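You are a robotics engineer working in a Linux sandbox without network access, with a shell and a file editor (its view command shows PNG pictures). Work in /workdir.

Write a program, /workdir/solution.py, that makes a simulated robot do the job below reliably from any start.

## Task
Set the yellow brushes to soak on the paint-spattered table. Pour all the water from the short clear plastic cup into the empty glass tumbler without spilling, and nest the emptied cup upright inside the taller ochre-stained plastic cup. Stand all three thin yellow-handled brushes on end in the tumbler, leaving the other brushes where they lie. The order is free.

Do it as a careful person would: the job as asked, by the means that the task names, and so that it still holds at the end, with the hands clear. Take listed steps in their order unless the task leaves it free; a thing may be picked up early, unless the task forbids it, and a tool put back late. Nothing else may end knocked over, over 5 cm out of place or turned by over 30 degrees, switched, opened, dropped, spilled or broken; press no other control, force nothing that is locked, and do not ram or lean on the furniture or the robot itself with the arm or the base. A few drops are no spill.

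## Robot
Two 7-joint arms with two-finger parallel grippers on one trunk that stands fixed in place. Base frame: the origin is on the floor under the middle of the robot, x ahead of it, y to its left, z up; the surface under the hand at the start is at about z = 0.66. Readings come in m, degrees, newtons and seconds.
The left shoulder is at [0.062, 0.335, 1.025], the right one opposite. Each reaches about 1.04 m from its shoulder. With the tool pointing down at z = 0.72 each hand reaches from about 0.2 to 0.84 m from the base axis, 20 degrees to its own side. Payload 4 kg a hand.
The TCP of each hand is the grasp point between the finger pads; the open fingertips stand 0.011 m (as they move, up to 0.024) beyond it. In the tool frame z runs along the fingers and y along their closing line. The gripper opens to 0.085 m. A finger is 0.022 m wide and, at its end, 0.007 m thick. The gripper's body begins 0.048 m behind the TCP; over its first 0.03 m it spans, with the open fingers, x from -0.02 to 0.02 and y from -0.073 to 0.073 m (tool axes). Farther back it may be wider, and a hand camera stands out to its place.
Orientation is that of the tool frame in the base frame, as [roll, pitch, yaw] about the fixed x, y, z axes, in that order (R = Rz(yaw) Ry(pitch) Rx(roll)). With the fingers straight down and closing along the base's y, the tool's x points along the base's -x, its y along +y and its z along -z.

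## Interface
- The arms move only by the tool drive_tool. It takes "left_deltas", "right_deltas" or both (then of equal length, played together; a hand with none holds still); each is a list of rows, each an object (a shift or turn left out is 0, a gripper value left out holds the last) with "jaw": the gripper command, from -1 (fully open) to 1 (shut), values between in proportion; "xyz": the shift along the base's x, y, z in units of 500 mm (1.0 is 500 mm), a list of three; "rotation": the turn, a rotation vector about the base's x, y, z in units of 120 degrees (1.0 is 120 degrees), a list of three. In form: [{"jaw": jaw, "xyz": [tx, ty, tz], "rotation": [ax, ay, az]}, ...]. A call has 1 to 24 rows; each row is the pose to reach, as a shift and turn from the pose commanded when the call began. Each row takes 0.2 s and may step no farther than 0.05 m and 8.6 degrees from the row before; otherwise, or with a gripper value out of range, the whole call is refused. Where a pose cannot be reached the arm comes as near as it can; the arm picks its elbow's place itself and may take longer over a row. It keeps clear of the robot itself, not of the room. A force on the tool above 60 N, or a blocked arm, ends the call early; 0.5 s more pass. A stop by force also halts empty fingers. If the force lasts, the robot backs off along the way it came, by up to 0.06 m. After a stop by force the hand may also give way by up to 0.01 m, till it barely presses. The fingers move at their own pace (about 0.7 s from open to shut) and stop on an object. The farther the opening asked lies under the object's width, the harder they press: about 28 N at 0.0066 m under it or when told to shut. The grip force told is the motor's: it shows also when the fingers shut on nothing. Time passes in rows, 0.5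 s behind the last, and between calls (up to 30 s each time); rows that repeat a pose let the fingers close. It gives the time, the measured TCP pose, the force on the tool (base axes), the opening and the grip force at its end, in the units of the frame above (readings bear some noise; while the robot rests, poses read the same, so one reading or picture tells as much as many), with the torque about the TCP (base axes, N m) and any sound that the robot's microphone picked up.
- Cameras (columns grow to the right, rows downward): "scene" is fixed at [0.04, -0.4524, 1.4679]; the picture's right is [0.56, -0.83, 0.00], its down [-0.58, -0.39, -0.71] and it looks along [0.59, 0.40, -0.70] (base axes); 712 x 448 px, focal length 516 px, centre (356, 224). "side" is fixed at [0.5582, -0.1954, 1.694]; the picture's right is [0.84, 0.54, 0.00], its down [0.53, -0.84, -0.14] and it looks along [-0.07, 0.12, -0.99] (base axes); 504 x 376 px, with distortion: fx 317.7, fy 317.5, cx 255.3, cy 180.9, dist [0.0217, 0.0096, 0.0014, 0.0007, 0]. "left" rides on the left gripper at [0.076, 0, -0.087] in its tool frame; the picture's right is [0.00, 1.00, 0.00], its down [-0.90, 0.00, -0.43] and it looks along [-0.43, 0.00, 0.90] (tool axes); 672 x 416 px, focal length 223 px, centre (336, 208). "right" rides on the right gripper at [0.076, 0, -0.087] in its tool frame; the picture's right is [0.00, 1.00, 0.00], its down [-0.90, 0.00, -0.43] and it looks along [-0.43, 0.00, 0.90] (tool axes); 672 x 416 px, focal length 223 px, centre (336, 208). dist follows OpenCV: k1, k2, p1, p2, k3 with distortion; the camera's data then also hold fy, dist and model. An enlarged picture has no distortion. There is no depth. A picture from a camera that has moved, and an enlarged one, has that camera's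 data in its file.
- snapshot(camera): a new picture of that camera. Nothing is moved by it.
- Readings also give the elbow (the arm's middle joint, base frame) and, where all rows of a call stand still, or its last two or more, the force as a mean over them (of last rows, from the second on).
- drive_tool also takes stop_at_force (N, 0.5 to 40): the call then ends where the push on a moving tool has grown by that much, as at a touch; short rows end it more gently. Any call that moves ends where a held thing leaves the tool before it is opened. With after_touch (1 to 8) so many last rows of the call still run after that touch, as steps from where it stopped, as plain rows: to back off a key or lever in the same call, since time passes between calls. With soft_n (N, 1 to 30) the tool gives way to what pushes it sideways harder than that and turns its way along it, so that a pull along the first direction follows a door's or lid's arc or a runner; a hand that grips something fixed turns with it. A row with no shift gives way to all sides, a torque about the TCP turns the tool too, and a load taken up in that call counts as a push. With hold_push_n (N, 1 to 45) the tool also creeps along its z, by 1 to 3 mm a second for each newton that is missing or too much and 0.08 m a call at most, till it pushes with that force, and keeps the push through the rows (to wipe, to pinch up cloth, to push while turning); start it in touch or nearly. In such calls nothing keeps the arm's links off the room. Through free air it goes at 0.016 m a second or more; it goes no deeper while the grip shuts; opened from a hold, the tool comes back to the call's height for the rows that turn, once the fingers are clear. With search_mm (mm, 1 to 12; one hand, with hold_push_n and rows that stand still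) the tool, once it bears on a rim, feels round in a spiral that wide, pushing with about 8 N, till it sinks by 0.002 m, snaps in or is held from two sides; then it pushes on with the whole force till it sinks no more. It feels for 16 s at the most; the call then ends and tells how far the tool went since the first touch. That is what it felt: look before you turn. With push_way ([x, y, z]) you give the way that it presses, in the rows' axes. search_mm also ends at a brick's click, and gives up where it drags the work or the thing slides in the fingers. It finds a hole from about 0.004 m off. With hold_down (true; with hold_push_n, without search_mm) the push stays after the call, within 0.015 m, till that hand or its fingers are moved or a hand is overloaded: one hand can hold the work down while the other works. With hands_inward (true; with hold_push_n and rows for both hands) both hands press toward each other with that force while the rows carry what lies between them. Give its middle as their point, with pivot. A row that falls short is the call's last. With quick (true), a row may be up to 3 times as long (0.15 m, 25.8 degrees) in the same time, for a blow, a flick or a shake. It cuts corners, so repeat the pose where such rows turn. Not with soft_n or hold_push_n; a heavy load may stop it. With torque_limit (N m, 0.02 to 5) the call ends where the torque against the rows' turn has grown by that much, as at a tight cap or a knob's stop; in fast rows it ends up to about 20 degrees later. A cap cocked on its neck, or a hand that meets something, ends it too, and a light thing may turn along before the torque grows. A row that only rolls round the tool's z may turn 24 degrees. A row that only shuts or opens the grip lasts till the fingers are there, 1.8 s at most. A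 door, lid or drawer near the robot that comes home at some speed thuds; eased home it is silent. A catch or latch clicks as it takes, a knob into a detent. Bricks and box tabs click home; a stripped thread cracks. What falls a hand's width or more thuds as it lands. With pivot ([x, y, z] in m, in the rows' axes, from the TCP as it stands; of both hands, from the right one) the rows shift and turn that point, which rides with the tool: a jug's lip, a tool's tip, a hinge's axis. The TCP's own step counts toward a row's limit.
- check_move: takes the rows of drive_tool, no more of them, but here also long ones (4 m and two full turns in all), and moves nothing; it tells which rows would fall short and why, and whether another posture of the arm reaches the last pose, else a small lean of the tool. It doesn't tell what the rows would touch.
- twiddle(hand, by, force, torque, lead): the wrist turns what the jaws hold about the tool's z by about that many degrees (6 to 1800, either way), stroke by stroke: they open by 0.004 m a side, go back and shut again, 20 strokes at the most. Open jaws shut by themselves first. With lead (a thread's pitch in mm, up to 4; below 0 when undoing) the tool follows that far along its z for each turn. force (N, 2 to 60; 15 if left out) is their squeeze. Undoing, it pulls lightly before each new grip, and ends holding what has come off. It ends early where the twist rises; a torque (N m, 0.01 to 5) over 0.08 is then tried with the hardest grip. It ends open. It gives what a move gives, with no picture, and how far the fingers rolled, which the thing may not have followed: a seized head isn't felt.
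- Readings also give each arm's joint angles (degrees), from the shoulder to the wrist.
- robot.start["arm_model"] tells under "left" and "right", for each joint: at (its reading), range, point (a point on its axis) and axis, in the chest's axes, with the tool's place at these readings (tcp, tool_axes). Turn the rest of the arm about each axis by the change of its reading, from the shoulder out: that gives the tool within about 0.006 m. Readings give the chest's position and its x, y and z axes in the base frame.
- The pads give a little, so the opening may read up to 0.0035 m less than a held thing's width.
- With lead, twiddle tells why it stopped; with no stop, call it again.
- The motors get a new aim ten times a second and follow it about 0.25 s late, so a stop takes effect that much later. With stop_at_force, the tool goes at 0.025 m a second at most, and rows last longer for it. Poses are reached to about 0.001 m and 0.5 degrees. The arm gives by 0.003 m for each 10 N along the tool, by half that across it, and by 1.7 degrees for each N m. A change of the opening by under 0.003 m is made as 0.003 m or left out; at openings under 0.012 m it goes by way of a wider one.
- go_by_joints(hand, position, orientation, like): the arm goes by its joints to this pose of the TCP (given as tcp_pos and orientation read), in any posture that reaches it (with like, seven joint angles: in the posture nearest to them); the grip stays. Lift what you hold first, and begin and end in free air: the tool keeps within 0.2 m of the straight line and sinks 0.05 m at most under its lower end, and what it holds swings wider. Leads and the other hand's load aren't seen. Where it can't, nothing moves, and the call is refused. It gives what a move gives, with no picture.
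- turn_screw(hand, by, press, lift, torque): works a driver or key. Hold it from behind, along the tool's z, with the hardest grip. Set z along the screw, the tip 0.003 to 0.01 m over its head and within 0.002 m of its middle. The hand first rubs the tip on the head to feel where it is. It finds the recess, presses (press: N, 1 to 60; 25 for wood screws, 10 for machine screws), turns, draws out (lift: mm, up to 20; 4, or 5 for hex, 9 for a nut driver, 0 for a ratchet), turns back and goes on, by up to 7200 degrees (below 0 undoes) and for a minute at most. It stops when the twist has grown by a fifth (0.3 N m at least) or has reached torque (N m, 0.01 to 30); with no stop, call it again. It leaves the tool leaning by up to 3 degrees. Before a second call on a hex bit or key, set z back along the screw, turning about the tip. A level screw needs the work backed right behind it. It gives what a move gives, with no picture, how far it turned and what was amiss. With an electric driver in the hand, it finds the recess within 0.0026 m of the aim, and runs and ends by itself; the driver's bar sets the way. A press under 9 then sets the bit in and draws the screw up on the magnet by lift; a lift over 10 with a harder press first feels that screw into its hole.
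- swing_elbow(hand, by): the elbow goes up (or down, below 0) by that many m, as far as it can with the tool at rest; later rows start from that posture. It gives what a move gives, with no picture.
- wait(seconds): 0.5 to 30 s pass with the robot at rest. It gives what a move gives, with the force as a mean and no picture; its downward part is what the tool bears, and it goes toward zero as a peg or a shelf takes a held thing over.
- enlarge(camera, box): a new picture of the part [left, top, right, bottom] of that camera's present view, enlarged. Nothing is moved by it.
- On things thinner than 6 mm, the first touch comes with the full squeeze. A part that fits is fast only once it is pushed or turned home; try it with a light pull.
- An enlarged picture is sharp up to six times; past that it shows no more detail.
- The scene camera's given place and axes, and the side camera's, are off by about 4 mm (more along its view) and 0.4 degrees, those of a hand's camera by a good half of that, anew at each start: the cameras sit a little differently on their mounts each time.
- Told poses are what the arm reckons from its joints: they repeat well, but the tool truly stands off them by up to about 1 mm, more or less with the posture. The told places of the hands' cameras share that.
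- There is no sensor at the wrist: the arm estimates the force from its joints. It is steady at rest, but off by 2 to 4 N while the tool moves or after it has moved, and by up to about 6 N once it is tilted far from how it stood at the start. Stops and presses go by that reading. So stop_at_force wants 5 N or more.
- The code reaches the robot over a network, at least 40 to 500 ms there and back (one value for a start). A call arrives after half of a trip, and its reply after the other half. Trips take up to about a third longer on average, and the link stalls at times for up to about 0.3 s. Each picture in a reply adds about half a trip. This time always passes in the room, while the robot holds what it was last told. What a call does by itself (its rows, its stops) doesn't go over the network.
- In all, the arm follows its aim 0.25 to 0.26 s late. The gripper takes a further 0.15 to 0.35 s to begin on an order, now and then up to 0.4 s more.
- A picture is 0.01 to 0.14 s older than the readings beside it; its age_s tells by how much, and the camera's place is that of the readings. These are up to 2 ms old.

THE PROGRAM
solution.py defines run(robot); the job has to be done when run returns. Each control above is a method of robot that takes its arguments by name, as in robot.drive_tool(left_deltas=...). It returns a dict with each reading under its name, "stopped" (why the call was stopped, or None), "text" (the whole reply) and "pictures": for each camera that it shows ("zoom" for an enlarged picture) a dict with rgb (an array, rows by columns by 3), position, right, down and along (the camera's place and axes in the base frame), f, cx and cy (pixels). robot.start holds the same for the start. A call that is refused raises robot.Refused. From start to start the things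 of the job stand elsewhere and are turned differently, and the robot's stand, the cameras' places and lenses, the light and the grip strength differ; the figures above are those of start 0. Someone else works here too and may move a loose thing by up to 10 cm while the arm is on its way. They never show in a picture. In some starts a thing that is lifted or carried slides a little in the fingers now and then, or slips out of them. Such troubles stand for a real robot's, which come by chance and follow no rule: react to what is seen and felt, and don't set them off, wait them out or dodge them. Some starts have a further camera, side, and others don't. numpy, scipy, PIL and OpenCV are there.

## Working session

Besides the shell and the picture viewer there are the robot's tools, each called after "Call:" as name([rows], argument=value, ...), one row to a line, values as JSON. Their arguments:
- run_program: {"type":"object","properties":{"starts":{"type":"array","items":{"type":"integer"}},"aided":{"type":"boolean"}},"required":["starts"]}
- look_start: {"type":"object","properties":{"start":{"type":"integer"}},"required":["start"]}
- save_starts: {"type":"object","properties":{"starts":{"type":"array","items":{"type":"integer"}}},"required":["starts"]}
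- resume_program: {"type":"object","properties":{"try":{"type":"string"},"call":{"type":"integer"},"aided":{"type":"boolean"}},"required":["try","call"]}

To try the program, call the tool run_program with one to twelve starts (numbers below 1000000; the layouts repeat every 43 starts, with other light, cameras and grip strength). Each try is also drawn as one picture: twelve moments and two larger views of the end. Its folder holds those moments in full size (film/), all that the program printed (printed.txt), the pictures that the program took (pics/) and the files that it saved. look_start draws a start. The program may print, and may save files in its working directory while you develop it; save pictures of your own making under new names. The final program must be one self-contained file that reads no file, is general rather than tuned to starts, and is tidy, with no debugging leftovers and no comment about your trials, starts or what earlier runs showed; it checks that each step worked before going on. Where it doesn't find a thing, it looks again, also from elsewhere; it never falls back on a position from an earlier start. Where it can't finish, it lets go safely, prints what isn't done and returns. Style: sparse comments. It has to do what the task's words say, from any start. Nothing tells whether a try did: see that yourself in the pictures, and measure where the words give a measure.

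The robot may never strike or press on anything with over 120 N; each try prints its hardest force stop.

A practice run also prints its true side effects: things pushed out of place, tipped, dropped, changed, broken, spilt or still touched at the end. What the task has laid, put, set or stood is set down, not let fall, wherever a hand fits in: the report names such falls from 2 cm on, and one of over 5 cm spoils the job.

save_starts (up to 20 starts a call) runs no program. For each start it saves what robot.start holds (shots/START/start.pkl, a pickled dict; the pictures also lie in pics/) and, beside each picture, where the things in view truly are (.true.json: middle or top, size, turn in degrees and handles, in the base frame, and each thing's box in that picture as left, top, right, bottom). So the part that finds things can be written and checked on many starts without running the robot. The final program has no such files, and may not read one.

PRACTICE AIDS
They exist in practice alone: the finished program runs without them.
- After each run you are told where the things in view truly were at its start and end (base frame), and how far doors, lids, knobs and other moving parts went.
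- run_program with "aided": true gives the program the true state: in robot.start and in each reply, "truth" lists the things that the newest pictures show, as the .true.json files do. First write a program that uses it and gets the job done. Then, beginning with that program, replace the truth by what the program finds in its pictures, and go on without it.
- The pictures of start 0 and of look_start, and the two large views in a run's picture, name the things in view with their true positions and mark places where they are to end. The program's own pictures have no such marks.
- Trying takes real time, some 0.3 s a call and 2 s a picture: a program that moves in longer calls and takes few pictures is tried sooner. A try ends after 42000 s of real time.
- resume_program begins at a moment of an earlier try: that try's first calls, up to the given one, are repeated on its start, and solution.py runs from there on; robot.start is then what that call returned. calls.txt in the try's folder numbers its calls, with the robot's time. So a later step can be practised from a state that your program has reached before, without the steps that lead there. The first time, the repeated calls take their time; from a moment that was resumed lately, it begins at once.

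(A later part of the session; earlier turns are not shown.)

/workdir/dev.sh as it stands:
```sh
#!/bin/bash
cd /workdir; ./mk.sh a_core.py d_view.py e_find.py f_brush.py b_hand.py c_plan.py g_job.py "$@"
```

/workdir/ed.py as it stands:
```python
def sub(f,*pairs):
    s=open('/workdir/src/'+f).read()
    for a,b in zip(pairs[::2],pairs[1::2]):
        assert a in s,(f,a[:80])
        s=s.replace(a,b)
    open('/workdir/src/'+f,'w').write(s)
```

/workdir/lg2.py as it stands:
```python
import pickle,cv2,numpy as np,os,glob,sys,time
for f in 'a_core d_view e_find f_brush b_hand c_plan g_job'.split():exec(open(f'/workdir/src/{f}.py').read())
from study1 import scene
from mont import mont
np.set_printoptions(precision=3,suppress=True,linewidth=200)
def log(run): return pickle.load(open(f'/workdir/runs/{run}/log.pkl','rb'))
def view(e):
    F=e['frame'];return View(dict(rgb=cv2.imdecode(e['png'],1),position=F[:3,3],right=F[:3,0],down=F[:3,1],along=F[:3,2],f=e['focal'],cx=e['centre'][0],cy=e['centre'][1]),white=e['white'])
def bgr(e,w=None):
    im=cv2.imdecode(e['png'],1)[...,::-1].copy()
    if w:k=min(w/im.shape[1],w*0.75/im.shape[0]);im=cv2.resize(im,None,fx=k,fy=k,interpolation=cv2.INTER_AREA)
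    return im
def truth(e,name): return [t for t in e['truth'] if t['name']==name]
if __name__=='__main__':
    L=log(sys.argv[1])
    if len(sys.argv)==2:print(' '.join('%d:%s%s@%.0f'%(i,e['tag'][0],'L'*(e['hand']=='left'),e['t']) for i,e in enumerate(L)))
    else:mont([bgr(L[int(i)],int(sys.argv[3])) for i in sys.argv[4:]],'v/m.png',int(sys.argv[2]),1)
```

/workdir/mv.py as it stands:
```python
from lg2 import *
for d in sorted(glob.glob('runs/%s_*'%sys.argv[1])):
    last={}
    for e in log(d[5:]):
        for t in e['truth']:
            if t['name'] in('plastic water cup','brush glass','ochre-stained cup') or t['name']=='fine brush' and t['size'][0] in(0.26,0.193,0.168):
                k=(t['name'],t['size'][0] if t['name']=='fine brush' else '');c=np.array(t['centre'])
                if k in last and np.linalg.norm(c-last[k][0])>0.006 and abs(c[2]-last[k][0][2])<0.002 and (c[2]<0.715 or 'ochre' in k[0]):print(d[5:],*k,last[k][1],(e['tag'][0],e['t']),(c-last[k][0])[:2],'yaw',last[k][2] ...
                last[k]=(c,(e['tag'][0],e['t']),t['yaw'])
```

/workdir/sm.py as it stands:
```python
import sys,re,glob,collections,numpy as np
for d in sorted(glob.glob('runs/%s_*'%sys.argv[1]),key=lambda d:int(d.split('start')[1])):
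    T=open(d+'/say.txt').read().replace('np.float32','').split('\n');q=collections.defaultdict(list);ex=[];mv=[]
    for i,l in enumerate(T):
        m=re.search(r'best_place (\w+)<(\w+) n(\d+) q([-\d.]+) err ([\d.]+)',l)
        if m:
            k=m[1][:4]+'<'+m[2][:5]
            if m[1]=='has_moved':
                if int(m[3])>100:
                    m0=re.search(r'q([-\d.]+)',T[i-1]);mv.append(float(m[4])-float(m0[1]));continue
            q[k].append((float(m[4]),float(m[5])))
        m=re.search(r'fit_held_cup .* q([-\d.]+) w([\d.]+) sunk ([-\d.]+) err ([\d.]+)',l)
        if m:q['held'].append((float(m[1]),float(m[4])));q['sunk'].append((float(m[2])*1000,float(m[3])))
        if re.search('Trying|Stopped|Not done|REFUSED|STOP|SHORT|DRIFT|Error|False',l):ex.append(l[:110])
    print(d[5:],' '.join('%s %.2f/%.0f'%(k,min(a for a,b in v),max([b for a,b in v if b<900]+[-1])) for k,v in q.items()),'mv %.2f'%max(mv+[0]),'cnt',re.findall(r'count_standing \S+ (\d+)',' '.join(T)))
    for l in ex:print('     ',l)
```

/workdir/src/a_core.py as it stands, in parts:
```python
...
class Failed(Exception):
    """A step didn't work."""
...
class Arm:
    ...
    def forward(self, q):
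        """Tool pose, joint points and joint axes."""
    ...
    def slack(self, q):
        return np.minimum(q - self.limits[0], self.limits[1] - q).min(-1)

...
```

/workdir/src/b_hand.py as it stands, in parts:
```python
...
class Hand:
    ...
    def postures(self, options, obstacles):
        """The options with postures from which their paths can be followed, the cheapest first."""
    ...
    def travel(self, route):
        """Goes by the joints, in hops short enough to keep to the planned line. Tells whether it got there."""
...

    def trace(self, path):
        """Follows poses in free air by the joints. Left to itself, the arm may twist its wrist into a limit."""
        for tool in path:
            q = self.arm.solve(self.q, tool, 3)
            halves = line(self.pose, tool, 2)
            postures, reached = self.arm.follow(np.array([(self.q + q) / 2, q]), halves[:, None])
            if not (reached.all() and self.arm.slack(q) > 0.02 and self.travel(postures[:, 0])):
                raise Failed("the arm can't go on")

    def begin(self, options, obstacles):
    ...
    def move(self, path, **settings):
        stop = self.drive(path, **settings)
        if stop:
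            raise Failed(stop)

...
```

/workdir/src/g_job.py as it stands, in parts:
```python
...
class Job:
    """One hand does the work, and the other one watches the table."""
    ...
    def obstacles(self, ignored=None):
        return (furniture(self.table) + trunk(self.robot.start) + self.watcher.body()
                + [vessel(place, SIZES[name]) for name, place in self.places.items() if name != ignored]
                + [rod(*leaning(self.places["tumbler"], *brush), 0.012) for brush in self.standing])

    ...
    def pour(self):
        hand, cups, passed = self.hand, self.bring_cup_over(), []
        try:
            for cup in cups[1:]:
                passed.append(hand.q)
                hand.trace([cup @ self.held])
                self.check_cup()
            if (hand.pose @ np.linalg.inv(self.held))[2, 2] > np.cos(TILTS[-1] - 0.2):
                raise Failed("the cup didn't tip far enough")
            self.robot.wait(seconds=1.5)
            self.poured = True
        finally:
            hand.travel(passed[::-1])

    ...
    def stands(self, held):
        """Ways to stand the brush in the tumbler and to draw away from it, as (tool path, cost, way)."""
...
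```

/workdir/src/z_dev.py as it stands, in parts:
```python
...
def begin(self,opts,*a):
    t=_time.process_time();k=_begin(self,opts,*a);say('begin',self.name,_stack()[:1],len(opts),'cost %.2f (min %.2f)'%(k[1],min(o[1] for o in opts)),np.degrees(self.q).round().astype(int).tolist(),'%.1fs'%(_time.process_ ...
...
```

```bash
cd /workdir && ./dev.sh z_dev.py
```

```text
(no output)
```

Call:
run_program(starts=[53,54,55,64,71,72,92,95], aided=true)

```text
start 53: the program ran to its end; ended at 356 s after 246 calls; force stops 0; side effects: none; picture: runs/029_start53/film.png
truly, at the start (base frame, m): plastic water cup middle [0.658, -0.233, 0.699], turned -135.0 degrees; brush glass middle [0.594, -0.141, 0.71], turned -135.0 degrees; ochre-stained cup middle [0.711, -0.421, 0.796], turned -135.0 degrees; fine brush middle [0.403, -0.191, 0.663], turned -135.0 degrees; fine brush middle [0.45, -0.214, 0.663], turned 48.0 degrees; fine brush middle [0.485, -0.27, 0.663], turned 65.0 degrees; pale lily slat middle [0.672, 0.19, 0.981], turned -45.0 degrees; square-headed lily slat middle [0.612, 0.25, 0.982], turned -45.0 degrees; waterfall panel middle [0.571, -0.593, 1.274], turned -135.0 degrees; grape slat middle [0.734, 0.127, 0.98], turned -45.0 degrees; coppered lily slat middle [0.554, 0.307, 0.979], turned -45.0 degrees; water lily slat middle [0.498, 0.363, 0.979], turned -45.0 degrees; oval painted panel middle [0.834, -0.329, 1.15], turned -135.0 degrees; dark green pot lid middle [0.547, -0.508, 0.736], turned -137.0 degrees; red ochre pot lid middle [0.589, -0.466, 0.736], turned -134.0 degrees; fine brush middle [0.626, -0.453, 0.742], turned 50.0 degrees
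truly, at the end (base frame, m): plastic water cup middle [0.711, -0.421, 0.8], turned -167.0 degrees; brush glass middle [0.594, -0.141, 0.71], turned -135.0 degrees; ochre-stained cup middle [0.711, -0.421, 0.796], turned -137.0 degrees; fine brush middle [0.636, -0.146, 0.782], turned 172.0 degrees; fine brush middle [0.611, -0.136, 0.757], turned -159.0 degrees; fine brush middle [0.587, -0.162, 0.746], turned 109.0 degrees; square-headed lily slat middle [0.612, 0.25, 0.982], turned -45.0 degrees; grape slat middle [0.734, 0.127, 0.98], turned -45.0 degrees; coppered lily slat middle [0.554, 0.307, 0.979], turned -45.0 degrees; pale lily slat middle [0.672, 0.19, 0.981], turned -45.0 degrees; fine brush middle [0.744, -0.287, 0.849], turned 32.0 degrees; water lily slat middle [0.498, 0.363, 0.979], turned -45.0 degrees; oval painted panel middle [0.834, -0.329, 1.15], turned -135.0 degrees; picture card middle [0.782, -0.262, 0.845], turned -135.0 degrees; laurel slat middle [0.443, 0.417, 0.976], turned -45.0 degrees; wicker basket middle [0.781, -0.269, 0.792], turned -133.0 degrees
Done: pouring the water
Done: nesting the cup
Done: standing the brushes

start 54: the program ran to its end; ended at 368 s after 245 calls; force stops 0; side effects: none; picture: runs/029_start54/film.png
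truly, at the start (base frame, m): plastic water cup middle [0.596, -0.196, 0.699], turned -144.0 degrees; brush glass middle [0.559, -0.106, 0.71], turned -135.0 degrees; ochre-stained cup middle [0.675, -0.385, 0.796], turned -135.0 degrees; fine brush middle [0.343, -0.175, 0.663], turned -129.0 degrees; fine brush middle [0.407, -0.209, 0.663], turned -135.0 degrees; fine brush middle [0.448, -0.231, 0.663], turned -122.0 degrees; waterfall panel middle [0.536, -0.558, 1.274], turned -135.0 degrees; pale lily slat middle [0.636, 0.225, 0.981], turned -45.0 degrees; grape slat middle [0.699, 0.163, 0.98], turned -45.0 degrees; square-headed lily slat middle [0.576, 0.285, 0.982], turned -45.0 degrees; coppered lily slat middle [0.518, 0.343, 0.979], turned -45.0 degrees; water lily slat middle [0.462, 0.398, 0.979], turned -45.0 degrees; oval painted panel middle [0.798, -0.294, 1.15], turned -135.0 degrees
truly, at the end (base frame, m): plastic water cup middle [0.675, -0.385, 0.8], turned -168.0 degrees; brush glass middle [0.559, -0.106, 0.71], turned -135.0 degrees; ochre-stained cup middle [0.675, -0.385, 0.796], turned -138.0 degrees; fine brush middle [0.601, -0.111, 0.782], turned 170.0 degrees; fine brush middle [0.572, -0.085, 0.755], turned -142.0 degrees; fine brush middle [0.562, -0.093, 0.746], turned -122.0 degrees; fine brush middle [0.709, -0.252, 0.849], turned 32.0 degrees; oval painted panel middle [0.798, -0.294, 1.15], turned -135.0 degrees; picture card middle [0.747, -0.226, 0.845], turned -135.0 degrees; square-headed lily slat middle [0.576, 0.285, 0.982], turned -45.0 degrees; pale lily slat middle [0.636, 0.225, 0.981], turned -45.0 degrees; fine brush middle [0.801, -0.271, 0.849], turned 44.0 degrees; wicker basket middle [0.745, -0.234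, 0.792], turned -133.0 degrees; coppered lily slat middle [0.518, 0.343, 0.979], turned -45.0 degrees; green earth pot lid middle [0.638, -0.346, 0.736], turned -133.0 degrees; dark blue pot lid middle [0.692, -0.292, 0.736], turned -137.0 degrees
Done: pouring the water
Done: nesting the cup
Done: standing the brushes

start 55: the program ran to its end; ended at 471 s after 283 calls; force stops 0; side effects: none; picture: runs/029_start55/film.png
truly, at the start (base frame, m): plastic water cup middle [0.622, -0.127, 0.699], turned -135.0 degrees; brush glass middle [0.559, -0.035, 0.71], turned -135.0 degrees; ochre-stained cup middle [0.675, -0.315, 0.796], turned -135.0 degrees; fine brush middle [0.368, -0.085, 0.663], turned -135.0 degrees; fine brush middle [0.407, -0.117, 0.663], turned -135.0 degrees; fine brush middle [0.467, -0.192, 0.663], turned 173.0 degrees; waterfall panel middle [0.536, -0.487, 1.274], turned -135.0 degrees; oval painted panel middle [0.798, -0.223, 1.15], turned -135.0 degrees; pale lily slat middle [0.636, 0.296, 0.981], turned -45.0 degrees; square-headed lily slat middle [0.576, 0.356, 0.982], turned -45.0 degrees; dark green pot lid middle [0.512, -0.402, 0.736], turned -137.0 degrees; fine brush middle [0.709, -0.181, 0.849], turned 32.0 degrees; red ochre pot lid middle [0.554, -0.36, 0.736], turned -134.0 degrees; fine brush middle [0.591, -0.347, 0.742], turned 50.0 degrees; violet pot lid middle [0.596, -0.318, 0.736], turned -136.0 degrees; grape slat middle [0.699, 0.233, 0.98], turned -45.0 degrees
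truly, at the end (base frame, m): plastic water cup middle [0.675, -0.314, 0.8], turned -134.0 degrees; brush glass middle [0.559, -0.035, 0.71], turned -135.0 degrees; ochre-stained cup middle [0.675, -0.314, 0.796], turned -134.0 degrees; fine brush middle [0.601, -0.04, 0.782], turned 173.0 degrees; fine brush middle [0.575, -0.03, 0.757], turned -160.0 degrees; fine brush middle [0.552, -0.056, 0.746], turned 116.0 degrees; square-headed lily slat middle [0.576, 0.356, 0.982], turned -45.0 degrees; coppered lily slat middle [0.518, 0.413, 0.979], turned -45.0 degrees; grape slat middle [0.699, 0.233, 0.98], turned -45.0 degrees; pale lily slat middle [0.636, 0.296, 0.981], turned -45.0 degrees; fine brush middle [0.709, -0.181, 0.849], turned 32.0 degrees; water lily slat middle [0.462, 0.469, 0.979], turned -45.0 degrees; oval painted panel middle [0.798, -0.223, 1.15], turned -135.0 degrees; picture card middle [0.747, -0.155, 0.845], turned -135.0 degrees; laurel slat middle [0.407, 0.524, 0.976], turned -45.0 degrees; wicker basket middle [0.745, -0.163, 0.792], turned -133.0 degrees
Trying again: a brush isn't where it was
Trying again: stopped in row 6 (right hand): the held thing left the tool; the commanded pose is now the measured one
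Done: pouring the water
Done: nesting the cup
Done: standing the brushes

start 64: the program ran to its end; ended at 426 s after 277 calls; force stops 0; side effects: none; picture: runs/029_start64/film.png
truly, at the start (base frame, m): plastic water cup middle [0.63, 0.25, 0.699], turned -90.0 degrees; brush glass middle [0.52, 0.27, 0.71], turned -90.0 degrees; ochre-stained cup middle [0.8, 0.155, 0.796], turned -90.0 degrees; fine brush middle [0.425, 0.063, 0.663], turned 75.0 degrees; fine brush middle [0.485, 0.09, 0.663], turned -90.0 degrees; fine brush middle [0.547, 0.137, 0.663], turned 72.0 degrees; grape slat middle [0.429, 0.559, 0.98], turned 0.0 degrees; pale lily slat middle [0.341, 0.559, 0.981], turned 0.0 degrees; square-headed lily slat middle [0.256, 0.559, 0.982], turned 0.0 degrees; coppered lily slat middle [0.174, 0.559, 0.979], turned 0.0 degrees; water lily slat middle [0.095, 0.559, 0.979], turned 0.0 degrees; oval painted panel middle [0.822, 0.306, 1.15], turned -90.0 degrees; laurel slat middle [0.018, 0.558, 0.976], turned 0.0 degrees; fine brush middle [0.73, 0.273, 0.849], turned 77.0 degrees
truly, at the end (base frame, m): plastic water cup middle [0.8, 0.155, 0.8], turned -29.0 degrees; brush glass middle [0.52, 0.27, 0.71], turned -90.0 degrees; ochre-stained cup middle [0.8, 0.155, 0.796], turned -89.0 degrees; fine brush middle [0.561, 0.26, 0.783], turned 177.0 degrees; fine brush middle [0.531, 0.292, 0.754], turned -100.0 degrees; fine brush middle [0.541, 0.272, 0.745], turned -142.0 degrees; oval painted panel middle [0.822, 0.306, 1.15], turned -90.0 degrees; fine brush middle [0.73, 0.273, 0.849], turned 77.0 degrees; grape slat middle [0.429, 0.559, 0.98], turned 0.0 degrees; picture card middle [0.738, 0.318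, 0.845], turned -90.0 degrees; pale lily slat middle [0.341, 0.559, 0.981], turned 0.0 degrees; fine brush middle [0.808, 0.325, 0.849], turned 89.0 degrees; wicker basket middle [0.742, 0.312, 0.792], turned -88.0 degrees; waterfall panel middle [0.823, -0.066, 1.274], turned -90.0 degrees; square-headed lily slat middle [0.256, 0.559, 0.982], turned 0.0 degrees; dark blue pot lid middle [0.746, 0.233, 0.736], turned -92.0 degrees
Done: pouring the water
Done: nesting the cup
Done: standing the brushes

start 71: the program ran to its end; ended at 398 s after 277 calls; force stops 0; side effects: none; picture: runs/029_start71/film.png
truly, at the start (base frame, m): plastic water cup middle [0.63, 0.25, 0.699], turned -90.0 degrees; brush glass middle [0.498, 0.234, 0.71], turned 152.0 degrees; ochre-stained cup middle [0.8, 0.155, 0.796], turned -90.0 degrees; fine brush middle [0.42, 0.1, 0.663], turned -90.0 degrees; fine brush middle [0.479, 0.068, 0.663], turned -107.0 degrees; fine brush middle [0.597, 0.104, 0.663], turned -109.0 degrees; grape slat middle [0.429, 0.559, 0.98], turned 0.0 degrees; pale lily slat middle [0.341, 0.559, 0.981], turned 0.0 degrees; square-headed lily slat middle [0.256, 0.559, 0.982], turned 0.0 degrees; oval painted panel middle [0.822, 0.306, 1.15], turned -90.0 degrees; gilded lily slat middle [0.83, 0.528, 1.182], turned -90.0 degrees; picture card middle [0.738, 0.318, 0.845], turned -90.0 degrees; fine brush middle [0.73, 0.273, 0.849], turned 77.0 degrees; coppered lily slat middle [0.174, 0.559, 0.979], turned 0.0 degrees; silvered cedar slat middle [0.83, 0.614, 1.177], turned -90.0 degrees; hanging string middle [0.814, 0.614, 1.236]
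truly, at the end (base frame, m): plastic water cup middle [0.801, 0.155, 0.8], turned 0.0 degrees; brush glass middle [0.498, 0.234, 0.71], turned 152.0 degrees; ochre-stained cup middle [0.801, 0.155, 0.796], turned -90.0 degrees; fine brush middle [0.522, 0.269, 0.785], turned -126.0 degrees; fine brush middle [0.487, 0.256, 0.754], turned -76.0 degrees; fine brush middle [0.516, 0.222, 0.746], turned -174.0 degrees; fine brush middle [0.73, 0.273, 0.849], turned 77.0 degrees; picture card middle [0.738, 0.318, 0.845], turned -90.0 degrees; oval painted panel middle [0.822, 0.306, 1.15], turned -90.0 degrees; waterfall panel middle [0.823, -0.066, 1.274], turned -90.0 degrees; green earth pot lid middle [0.746, 0.156, 0.736], turned -88.0 degrees; wicker basket middle [0.742, 0.312, 0.792], turned -88.0 degrees; violet pot lid middle [0.746, 0.097, 0.736], turned -91.0 degrees; dark blue pot lid middle [0.746, 0.233, 0.736], turned -92.0 degrees; fine brush middle [0.808, 0.325, 0.849], turned 89.0 degrees; fine brush middle [0.764, 0.072, 0.742], turned 95.0 degrees
Trying again: a brush isn't where it was
Done: pouring the water
Done: nesting the cup
Done: standing the brushes

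start 72: the program ran to its end; ended at 401 s after 253 calls; force stops 0; side effects: none; picture: runs/029_start72/film.png
truly, at the start (base frame, m): plastic water cup middle [0.542, -0.184, 0.699], turned 51.0 degrees; brush glass middle [0.488, -0.106, 0.71], turned -135.0 degrees; ochre-stained cup middle [0.605, -0.385, 0.796], turned -135.0 degrees; fine brush middle [0.332, -0.12, 0.663], turned 33.0 degrees; fine brush middle [0.336, -0.209, 0.663], turned -135.0 degrees; fine brush middle [0.396, -0.246, 0.663], turned 50.0 degrees; waterfall panel middle [0.465, -0.557, 1.274], turned -135.0 degrees; grape slat middle [0.628, 0.163, 0.98], turned -45.0 degrees; pale lily slat middle [0.566, 0.225, 0.981], turned -45.0 degrees; oval painted panel middle [0.728, -0.294, 1.15], turned -135.0 degrees; square-headed lily slat middle [0.506, 0.285, 0.982], turned -45.0 degrees; fine brush middle [0.638, -0.252, 0.849], turned 32.0 degrees; coppered lily slat middle [0.448, 0.343, 0.979], turned -45.0 degrees; red ochre pot lid middle [0.483, -0.43, 0.736], turned -134.0 degrees; picture card middle [0.676, -0.226, 0.845], turned -135.0 degrees; dark green pot lid middle [0.441, -0.472, 0.736], turned -137.0 degrees
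truly, at the end (base frame, m): plastic water cup middle [0.604, -0.385, 0.809], turned -2.0 degrees; brush glass middle [0.488, -0.106, 0.71], turned -135.0 degrees; ochre-stained cup middle [0.605, -0.385, 0.796], turned -135.0 degrees; fine brush middle [0.524, -0.128, 0.782], turned 147.0 degrees; fine brush middle [0.502, -0.084, 0.756], turned -149.0 degrees; fine brush middle [0.497, -0.093, 0.745], turned -146.0 degrees; grape slat middle [0.628, 0.163, 0.98], turned -45.0 degrees; square-headed lily slat middle [0.506, 0.285, 0.982], turned -45.0 degrees; coppered lily slat middle [0.448, 0.343, 0.979], turned -45.0 degrees; fine brush middle [0.638, -0.252, 0.849], turned 32.0 degrees; pale lily slat middle [0.566, 0.225, 0.981], turned -45.0 degrees; water lily slat middle [0.392, 0.399, 0.979], turned -45.0 degrees; oval painted panel middle [0.728, -0.294, 1.15], turned -135.0 degrees; picture card middle [0.676, -0.226, 0.845], turned -135.0 degrees; laurel slat middle [0.336, 0.453, 0.976], turned -45.0 degrees; wicker basket middle [0.675, -0.234, 0.792], turned -133.0 degrees
Done: pouring the water
Done: nesting the cup
Done: standing the brushes

start 92: the program ran to its end; ended at 392 s after 248 calls; force stops 0; side effects: none; picture: runs/029_start92/film.png
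truly, at the start (base frame, m): plastic water cup middle [0.602, -0.124, 0.699], turned 29.0 degrees; brush glass middle [0.559, -0.035, 0.71], turned -135.0 degrees; ochre-stained cup middle [0.675, -0.315, 0.796], turned -135.0 degrees; fine brush middle [0.368, -0.085, 0.663], turned -135.0 degrees; fine brush middle [0.409, -0.11, 0.663], turned -151.0 degrees; fine brush middle [0.459, -0.21, 0.663], turned -178.0 degrees; waterfall panel middle [0.536, -0.487, 1.274], turned -135.0 degrees; oval painted panel middle [0.798, -0.223, 1.15], turned -135.0 degrees; fine brush middle [0.709, -0.181, 0.849], turned 32.0 degrees; red ochre pot lid middle [0.554, -0.36, 0.736], turned -134.0 degrees; dark green pot lid middle [0.512, -0.402, 0.736], turned -137.0 degrees; fine brush middle [0.591, -0.347, 0.742], turned 50.0 degrees; violet pot lid middle [0.596, -0.318, 0.736], turned -136.0 degrees; square-headed lily slat middle [0.576, 0.356, 0.982], turned -45.0 degrees; pale lily slat middle [0.636, 0.296, 0.981], turned -45.0 degrees; fine brush middle [0.601, -0.399, 0.742], turned 51.0 degrees
truly, at the end (base frame, m): plastic water cup middle [0.675, -0.315, 0.8], turned -17.0 degrees; brush glass middle [0.559, -0.035, 0.71], turned -135.0 degrees; ochre-stained cup middle [0.675, -0.315, 0.796], turned -137.0 degrees; fine brush middle [0.574, 0.005, 0.782], turned -110.0 degrees; fine brush middle [0.574, -0.027, 0.758], turned -148.0 degrees; fine brush middle [0.564, -0.032, 0.749], turned -175.0 degrees; grape slat middle [0.699, 0.233, 0.98], turned -45.0 degrees; fine brush middle [0.709, -0.181, 0.849], turned 32.0 degrees; pale lily slat middle [0.636, 0.296, 0.981], turned -45.0 degrees; oval painted panel middle [0.798, -0.223, 1.15], turned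 -135.0 degrees; picture card middle [0.747, -0.155, 0.845], turned -135.0 degrees; square-headed lily slat middle [0.576, 0.356, 0.982], turned -45.0 degrees; coppered lily slat middle [0.518, 0.413, 0.979], turned -45.0 degrees; wicker basket middle [0.745, -0.163, 0.792], turned -133.0 degrees; fine brush middle [0.801, -0.2, 0.849], turned 44.0 degrees; paint rag middle [0.558, 0.087, 0.678], its own corners [[0.489, 0.135, 0.658], [0.566, 0.02, 0.662], [0.615, 0.035, 0.664], [0.547, 0.152, 0.661]], 35% lying open
Done: pouring the water
Done: nesting the cup
Done: standing the brushes

start 95: the program ran to its end; ended at 451 s after 249 calls; force stops 0; side effects: none; picture: runs/029_start95/film.png
truly, at the start (base frame, m): plastic water cup middle [0.616, -0.107, 0.699], turned -144.0 degrees; brush glass middle [0.547, -0.027, 0.71], turned 87.0 degrees; ochre-stained cup middle [0.675, -0.315, 0.796], turned -135.0 degrees; fine brush middle [0.364, -0.094, 0.663], turned -137.0 degrees; fine brush middle [0.407, -0.138, 0.663], turned -135.0 degrees; fine brush middle [0.489, -0.189, 0.663], turned -89.0 degrees; waterfall panel middle [0.536, -0.487, 1.274], turned -135.0 degrees; round painted panel middle [0.434, -0.598, 0.82], turned -135.0 degrees; grape slat middle [0.699, 0.233, 0.98], turned -45.0 degrees; pale lily slat middle [0.636, 0.296, 0.981], turned -45.0 degrees; dark green pot lid middle [0.512, -0.402, 0.736], turned -137.0 degrees; oval painted panel middle [0.798, -0.223, 1.15], turned -135.0 degrees; square-headed lily slat middle [0.576, 0.356, 0.982], turned -45.0 degrees; burnt umber pot lid middle [0.554, -0.444, 0.736], turned -134.0 degrees; red ochre pot lid middle [0.554, -0.36, 0.736], turned -134.0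 degrees; fine brush middle [0.601, -0.399, 0.742], turned 51.0 degrees
truly, at the end (base frame, m): plastic water cup middle [0.675, -0.315, 0.8], turned 165.0 degrees; brush glass middle [0.547, -0.027, 0.71], turned 87.0 degrees; ochre-stained cup middle [0.675, -0.315, 0.796], turned -135.0 degrees; fine brush middle [0.588, -0.03, 0.782], turned 174.0 degrees; fine brush middle [0.561, -0.017, 0.757], turned -147.0 degrees; fine brush middle [0.54, -0.048, 0.745], turned 109.0 degrees; grape slat middle [0.699, 0.233, 0.98], turned -45.0 degrees; square-headed lily slat middle [0.576, 0.356, 0.982], turned -45.0 degrees; pale lily slat middle [0.636, 0.296, 0.981], turned -45.0 degrees; fine brush middle [0.709, -0.181, 0.849], turned 32.0 degrees; oval painted panel middle [0.798, -0.223, 1.15], turned -135.0 degrees; coppered lily slat middle [0.518, 0.413, 0.979], turned -45.0 degrees; picture card middle [0.747, -0.155, 0.845], turned -135.0 degrees; water lily slat middle [0.462, 0.469, 0.979], turned -45.0 degrees; wicker basket middle [0.745, -0.163, 0.792], turned -133.0 degrees; fine brush middle [0.801, -0.2, 0.849], turned 44.0 degrees
Done: pouring the water
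Done: nesting the cup
Done: standing the brushes
```

```bash
cd /workdir; python3 sm.py 029; python3 mv.py 029 2>&1 | tail -20
```

```text
029_start53 loca<prepa 0.58/1 loca<pick_ 0.58/1 pick<empty 0.52/1 has_<pick_ 1.23/1 held 0.39/3 sunk 8.20/2 has_<bring 1.18/1 has_<nest 0.50/1 sees<do_cu 0.65/3 has_<surve 0.83/1 has_<stand 0.88/1 mv 0.00 cnt ['3']
029_start54 loca<prepa 0.61/4 loca<pick_ 0.61/3 pick<empty 0.56/2 has_<pick_ 1.15/4 held 0.37/4 sunk 8.40/3 has_<bring 0.99/4 has_<nest 0.46/4 sees<do_cu 0.64/3 has_<surve 0.78/4 has_<stand 0.86/2 mv 0.00 cnt ['4']
      140 REFUSED go_by_joints it found no way there; nothing moved
      339 REFUSED go_by_joints it found no way there; nothing moved
029_start55 loca<prepa 0.59/2 loca<pick_ 0.59/0 pick<empty 0.52/1 has_<pick_ 1.10/1 held 0.36/3 sunk 6.90/1 has_<bring 1.02/1 has_<nest 0.52/1 sees<do_cu 0.64/4 has_<surve 0.83/4 has_<stand 0.85/2 mv 0.00 cnt ['3']
      306 confirm 0.192 0.125 False
      308 Trying again: a brush isn't where it was
      399 STOP drive_tool stopped in row 6 (right hand): the held thing left the tool; the commanded pose is now the
      405 Trying again: stopped in row 6 (right hand): the held thing left the tool; the commanded pose is now the m
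029_start64 loca<prepa 0.58/2 loca<pick_ 0.58/2 pick<empty 0.52/2 has_<pick_ 0.94/2 held 0.42/3 sunk 8.40/2 has_<bring 0.93/2 has_<nest 0.52/2 sees<do_cu 0.65/2 has_<surve 0.68/2 has_<stand 0.25/4 mv 0.20 cnt ['5']
      168 REFUSED go_by_joints it found no way there; nothing moved
      168 REFUSED go_by_joints it found no way there; nothing moved
029_start71 loca<prepa 0.60/3 loca<pick_ 0.60/1 pick<empty 0.57/1 has_<pick_ 0.97/3 held 0.35/4 sunk 8.30/2 has_<bring 0.92/3 has_<nest 0.63/1 sees<do_cu 0.63/2 has_<surve 0.84/3 has_<stand 0.36/3 mv 0.11 cnt ['4']
      212 confirm 0.256 0.170 False
      214 Trying again: a brush isn't where it was
029_start72 loca<prepa 0.55/1 loca<pick_ 0.57/0 pick<empty 0.51/2 has_<pick_ 1.16/1 held 0.44/4 sunk 8.30/-0 has_<bring 1.10/1 has_<nest 0.45/2 sees<do_cu 0.65/2 has_<surve 0.81/3 has_<stand 0.82/3 mv 0.00 cnt ['3']
      31 DRIFT 0.0007999999999999674
029_start92 loca<prepa 0.60/1 loca<pick_ 0.60/1 pick<empty 0.58/1 has_<pick_ 1.19/1 held 0.43/3 sunk 8.40/2 has_<bring 0.99/1 has_<nest 0.55/0 sees<do_cu 0.63/1 has_<surve 0.80/1 has_<stand 0.82/2 mv 0.00 cnt ['4']
029_start95 loca<prepa 0.59/1 loca<pick_ 0.60/1 pick<empty 0.56/1 has_<pick_ 1.21/1 held 0.41/3 sunk 8.40/0 has_<bring 1.10/1 has_<nest 0.47/1 sees<do_cu 0.64/3 has_<surve 0.81/2 has_<stand 0.87/3 mv 0.00 cnt ['3']
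      164 REFUSED go_by_joints it found no way there; nothing moved
      266 REFUSED go_by_joints it found no way there; nothing moved
029_start55 fine brush 0.193 ('confirm_brush', 303.2) ('confirm_brush', 306.1) [-0.024  0.097] yaw -135.0 -135.0
029_start71 fine brush 0.26 ('confirm_brush', 209.5) ('confirm_brush', 211.8) [0.022 0.021] yaw -90.0 -90.0
```

```bash
cd /workdir && for s in 54 64 95; do grep -B2 -A2 REFUSED runs/029_start$s/say.txt | cut -c1-150; echo; done; grep -c "REFUSED go_by" runs/0[12]*/say.txt | grep -v ':0'
```

```text
126 fit_held_cup check_cup<pour q0.45 w0.0084 sunk 3.0 err 1.7
140 fit_held_cup check_cup<nest q0.44 w0.0084 sunk 1.6 err 2.8
140 REFUSED go_by_joints it found no way there; nothing moved
152 begin right ['nest'] 18 cost -1.91 (min -1.93) [12, 37, -35, 128, -81, -78, -159] 2.8s
152 fit_held_cup check_cup<nest q0.37 w0.0084 sunk 1.6 err 0.7
--
328 confirm 0.167 0.125 0.6
330 confirm 0.167 0.125 0.6
339 REFUSED go_by_joints it found no way there; nothing moved
346 begin right ['stand_brush'] 60 cost -0.57 (min -0.57) [-12, 46, -12, 129, 59, -66, 0] 1.6s
346 best_place has_moved<stand_brush n25 q0.86 err 1.9

142 fit_held_cup check_cup<pour q0.42 w0.0084 sunk 0.8 err 0.9
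160 fit_held_cup check_cup<nest q0.47 w0.0084 sunk 0.0 err 0.8
168 REFUSED go_by_joints it found no way there; nothing moved
168 REFUSED go_by_joints it found no way there; nothing moved
176 begin left ['nest'] 7 cost -1.32 (min -1.52) [40, 36, 6, 120, 114, 45, -1] 2.9s
176 fit_held_cup check_cup<nest q0.44 w0.0084 sunk 1.5 err 2.8

147 fit_held_cup check_cup<pour q0.44 w0.0087 sunk 0.3 err 1.9
164 fit_held_cup check_cup<nest q0.44 w0.0087 sunk -0.5 err 1.0
164 REFUSED go_by_joints it found no way there; nothing moved
183 begin right ['nest'] 18 cost -1.82 (min -2.06) [74, 47, 42, 108, -133, -49, -147] 5.6s
183 fit_held_cup check_cup<nest q0.48 w0.0084 sunk -0.3 err 1.4
--
248 confirm 0.259 0.170 -0.2
251 confirm 0.259 0.170 0.3
266 REFUSED go_by_joints it found no way there; nothing moved
275 begin right ['stand_brush'] 182 cost -0.80 (min -1.50) [33, 48, -36, 118, -63, -90, 30] 3.1s
275 best_place has_moved<stand_brush n25 q0.87 err 3.1

runs/017_start5/say.txt:3
runs/020_start0/say.txt:1
runs/020_start32/say.txt:1
runs/021_start32/say.txt:1
runs/023_start19/say.txt:2
runs/023_start23/say.txt:1
runs/024_start25/say.txt:1
runs/025_start1/say.txt:1
runs/025_start2/say.txt:1
runs/025_start29/say.txt:1
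runs/025_start30/say.txt:1
runs/029_start54/say.txt:2
runs/029_start64/say.txt:2
runs/029_start95/say.txt:2
```

```bash
cd /workdir && python3 - <<'EOF'
from ed import sub
sub('b_hand.py',
'''    def trace(self, path):''',
'''    def hop(self, postures):
        """Passes postures that lie close together, or at least their tool poses."""
        for q in postures:
            if not self.travel([q]):
                self.move(self.arm.forward(q)[0], step=0.015, spin=3)

    def trace(self, path):''',
'''            if not (reached.all() and self.arm.slack(q) > 0.02 and self.travel(postures[:, 0])):
                raise Failed("the arm can't go on")
''','''            if not reached.all() or self.arm.slack(q) < 0.02:
                raise Failed("the arm can't go on")
            self.hop(postures[:, 0])
''')
sub('g_job.py','hand.travel(passed[::-1])','hand.hop(passed[::-1])')
EOF
cat src/z_test.py; ./dev.sh z_dev.py
```

```text
_bco=Job.bring_cup_over
def bring_cup_over(self):
    self.places['tumbler']=self.places['tumbler']+self.table[:3,:3]@[-0.05,0.02,0];say('FAKE tumbler');return _bco(self)
Job.bring_cup_over=bring_cup_over
_nest=Job.nest;CNT={'n':0,'s':0}
def nest(self):
    CNT['n']+=1
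    if CNT['n']==1:self.places['ochre cup']=self.places['ochre cup']+self.table[:3,:3]@[-0.05,0,0];say('FAKE ochre')
    return _nest(self)
Job.nest=nest
_sb=Job.stand_brush
def stand_brush(self,length):
    CNT['s']+=1
    if CNT['s']==1:self.places['tumbler']=self.places['tumbler']+self.table[:3,:3]@[-0.02,-0.06,0];say('FAKE tumbler')
    if len(self.standing)==2:
        self.hand.begin(self.stands(self.held),self.obstacles())
        def bad():raise Failed('FAKE barred')
        self.put_back=bad;raise Failed('FAKE')
    return _sb(self,length)
Job.stand_brush=stand_brush
```

```bash
cd /workdir && cat > src/z_test2.py <<'EOF'

CNT={'pour':0,'nest':0,'s':0}
_cc=Job.check_cup
def check_cup(self):
    who=sys._getframe(1).f_code.co_name
    _cc(self)
    if who in CNT:
        CNT[who]+=1
        if (who,CNT[who]) in(('pour',4),('nest',3)):raise Failed('FAKE in '+who)
Job.check_cup=check_cup
_sb=Job.stand_brush
def stand_brush(self,length):
    self.hand.begin(self.stands(self.held),self.obstacles())
    def bad():raise Failed('FAKE barred')
    self.put_back=bad;raise Failed('FAKE')
Job.stand_brush=stand_brush
EOF
./dev.sh z_dev.py z_test2.py
```

```text
(no output)
```

Call:
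run_program(starts=[95,107,89], aided=true)

```text
start 95: the program ran to its end; ended at 496 s after 281 calls; force stops 0; side effects: none; picture: runs/030_start95/film.png
truly, at the start (base frame, m): plastic water cup middle [0.616, -0.107, 0.699], turned -144.0 degrees; brush glass middle [0.547, -0.027, 0.71], turned 87.0 degrees; ochre-stained cup middle [0.675, -0.315, 0.796], turned -135.0 degrees; fine brush middle [0.364, -0.094, 0.663], turned -137.0 degrees; fine brush middle [0.407, -0.138, 0.663], turned -135.0 degrees; fine brush middle [0.489, -0.189, 0.663], turned -89.0 degrees; waterfall panel middle [0.536, -0.487, 1.274], turned -135.0 degrees; round painted panel middle [0.434, -0.598, 0.82], turned -135.0 degrees; grape slat middle [0.699, 0.233, 0.98], turned -45.0 degrees; pale lily slat middle [0.636, 0.296, 0.981], turned -45.0 degrees; dark green pot lid middle [0.512, -0.402, 0.736], turned -137.0 degrees; oval painted panel middle [0.798, -0.223, 1.15], turned -135.0 degrees; square-headed lily slat middle [0.576, 0.356, 0.982], turned -45.0 degrees; burnt umber pot lid middle [0.554, -0.444, 0.736], turned -134.0 degrees; red ochre pot lid middle [0.554, -0.36, 0.736], turned -134.0 degrees; fine brush middle [0.601, -0.399, 0.742], turned 51.0 degrees
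truly, at the end (base frame, m): plastic water cup middle [0.675, -0.315, 0.8], turned 164.0 degrees; brush glass middle [0.547, -0.027, 0.71], turned 87.0 degrees; ochre-stained cup middle [0.675, -0.314, 0.796], turned -136.0 degrees; fine brush middle [0.365, -0.095, 0.663], turned -136.0 degrees; fine brush middle [0.407, -0.138, 0.663], turned -135.0 degrees; fine brush middle [0.489, -0.189, 0.663], turned -89.0 degrees; paint rag middle [0.558, 0.086, 0.678], its own corners [[0.489, 0.134, 0.658], [0.566, 0.02, 0.662], [0.615, 0.035, 0.664], [0.547, 0.152, 0.661]], 35% lying open; fine brush middle [0.52, -0.27, 0.662], turned 49.0 degrees; fine brush middle [0.525, -0.313, 0.663], turned 42.0 degrees; rinsing mug middle [0.66, 0.08, 0.696], turned 90.0 degrees; green earth pot lid middle [0.638, -0.275, 0.736], turned -133.0 degrees; violet pot lid middle [0.596, -0.318, 0.736], turned -136.0 degrees; green earth paint pot middle [0.638, -0.275, 0.706], turned -133.0 degrees; violet paint pot middle [0.596, -0.318, 0.706], turned -136.0 degrees; square-headed lily slat middle [0.576, 0.356, 0.982], turned -45.0 degrees; red ochre pot lid middle [0.554, -0.36, 0.736], turned -134.0 degrees
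Trying again: FAKE in pour
Trying again: FAKE in nest
Stopped: FAKE barred
Done: pouring the water
Done: nesting the cup
Not done: standing the brushes

start 107: the program ran to its end; ended at 518 s after 331 calls; force stops 0; side effects: brush was pushed out of place; brush was pushed out of place; picture: runs/030_start107/film.png
truly, at the start (base frame, m): plastic water cup middle [0.63, 0.25, 0.699], turned -90.0 degrees; brush glass middle [0.52, 0.27, 0.71], turned -90.0 degrees; ochre-stained cup middle [0.8, 0.155, 0.796], turned -90.0 degrees; fine brush middle [0.425, 0.063, 0.663], turned 75.0 degrees; fine brush middle [0.485, 0.09, 0.663], turned -90.0 degrees; fine brush middle [0.547, 0.137, 0.663], turned 72.0 degrees; grape slat middle [0.429, 0.559, 0.98], turned 0.0 degrees; pale lily slat middle [0.341, 0.559, 0.981], turned 0.0 degrees; square-headed lily slat middle [0.256, 0.559, 0.982], turned 0.0 degrees; coppered lily slat middle [0.174, 0.559, 0.979], turned 0.0 degrees; oval painted panel middle [0.822, 0.306, 1.15], turned -90.0 degrees; fine brush middle [0.73, 0.273, 0.849], turned 77.0 degrees; picture card middle [0.738, 0.318, 0.845], turned -90.0 degrees; water lily slat middle [0.095, 0.559, 0.979], turned 0.0 degrees; paint rag middle [0.433, 0.356, 0.678], its own corners [[0.351, 0.341, 0.658], [0.487, 0.314, 0.662], [0.51, 0.36, 0.664], [0.38, 0.394, 0.661]], 35% lying open; rinsing mug middle [0.51, 0.424, 0.696], turned 135.0 degrees
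truly, at the end (base frame, m): plastic water cup middle [0.799, 0.154, 0.807], turned -98.0 degrees; brush glass middle [0.52, 0.27, 0.71], turned -90.0 degrees; ochre-stained cup middle [0.8, 0.155, 0.796], turned -90.0 degrees; fine brush middle [0.425, 0.063, 0.663], turned 75.0 degrees; fine brush middle [0.486, 0.088, 0.663], turned -90.0 degrees; fine brush middle [0.547, 0.137, 0.663], turned 72.0 degrees; fine brush middle [0.659, 0.077, 0.662], turned 94.0 degrees; paint rag middle [0.433, 0.356, 0.678], its own corners [[0.351, 0.341, 0.658], [0.487, 0.314, 0.662], [0.51, 0.36, 0.664], [0.38, 0.394, 0.661]], 35% lying open; fine brush middle [0.693, 0.049, 0.663], turned 87.0 degrees; green earth pot lid middle [0.746, 0.156, 0.736], turned -88.0 degrees; violet pot lid middle [0.746, 0.097, 0.736], turned -91.0 degrees; green earth paint pot middle [0.746, 0.156, 0.706], turned -88.0 degrees; violet paint pot middle [0.746, 0.097, 0.706], turned -91.0 degrees; red ochre pot lid middle [0.746, 0.037, 0.736], turned -89.0 degrees; dark blue pot lid middle [0.746, 0.233, 0.736], turned -92.0 degrees; red ochre paint pot middle [0.746, 0.037, 0.706], turned -89.0 degrees
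Trying again: no way for the arm from here
Trying again: FAKE in pour
Trying again: FAKE in nest
Stopped: FAKE barred
Done: pouring the water
Done: nesting the cup
Not done: standing the brushes

start 89: the program ran to its end; ended at 462 s after 301 calls; force stops 0; side effects: brush was pushed out of place; brush was pushed out of place; picture: runs/030_start89/film.png
truly, at the start (base frame, m): plastic water cup middle [0.622, -0.127, 0.699], turned -135.0 degrees; brush glass middle [0.544, -0.065, 0.71], turned -143.0 degrees; ochre-stained cup middle [0.675, -0.315, 0.796], turned -135.0 degrees; fine brush middle [0.392, -0.018, 0.663], turned 35.0 degrees; fine brush middle [0.407, -0.138, 0.663], turned -135.0 degrees; fine brush middle [0.453, -0.184, 0.663], turned -135.0 degrees; waterfall panel middle [0.536, -0.487, 1.274], turned -135.0 degrees; pale lily slat middle [0.636, 0.296, 0.981], turned -45.0 degrees; grape slat middle [0.699, 0.233, 0.98], turned -45.0 degrees; square-headed lily slat middle [0.576, 0.356, 0.982], turned -45.0 degrees; oval painted panel middle [0.798, -0.223, 1.15], turned -135.0 degrees; fine brush middle [0.709, -0.181, 0.849], turned 32.0 degrees; coppered lily slat middle [0.518, 0.413, 0.979], turned -45.0 degrees; red ochre pot lid middle [0.554, -0.36, 0.736], turned -134.0 degrees; dark green pot lid middle [0.512, -0.402, 0.736], turned -137.0 degrees; fine brush middle [0.591, -0.347, 0.742], turned 50.0 degrees
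truly, at the end (base frame, m): plastic water cup middle [0.675, -0.314, 0.8], turned -165.0 degrees; brush glass middle [0.493, -0.034, 0.71], turned -142.0 degrees; ochre-stained cup middle [0.675, -0.314, 0.796], turned -135.0 degrees; fine brush middle [0.392, -0.018, 0.663], turned 35.0 degrees; fine brush middle [0.407, -0.138, 0.663], turned -135.0 degrees; fine brush middle [0.453, -0.184, 0.663], turned -135.0 degrees; paint rag middle [0.558, 0.087, 0.678], its own corners [[0.489, 0.135, 0.658], [0.566, 0.02, 0.662], [0.615, 0.035, 0.664], [0.547, 0.152, 0.661]], 35% lying open; fine brush middle [0.52, -0.27, 0.662], turned 49.0 degrees; square-headed lily slat middle [0.576, 0.356, 0.982], turned -45.0 degrees; coppered lily slat middle [0.518, 0.413, 0.979], turned -45.0 degrees; rinsing mug middle [0.66, 0.08, 0.696], turned 90.0 degrees; fine brush middle [0.525, -0.313, 0.663], turned 42.0 degrees; pale lily slat middle [0.636, 0.296, 0.981], turned -45.0 degrees; water lily slat middle [0.462, 0.469, 0.979], turned -45.0 degrees; violet pot lid middle [0.596, -0.318, 0.736], turned -136.0 degrees; green earth pot lid middle [0.638, -0.275, 0.736], turned -133.0 degrees
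Trying again: the cup or the tumbler isn't where it was
Trying again: FAKE in pour
Trying again: FAKE in nest
Stopped: FAKE barred
Done: pouring the water
Done: nesting the cup
Not done: standing the brushes
```

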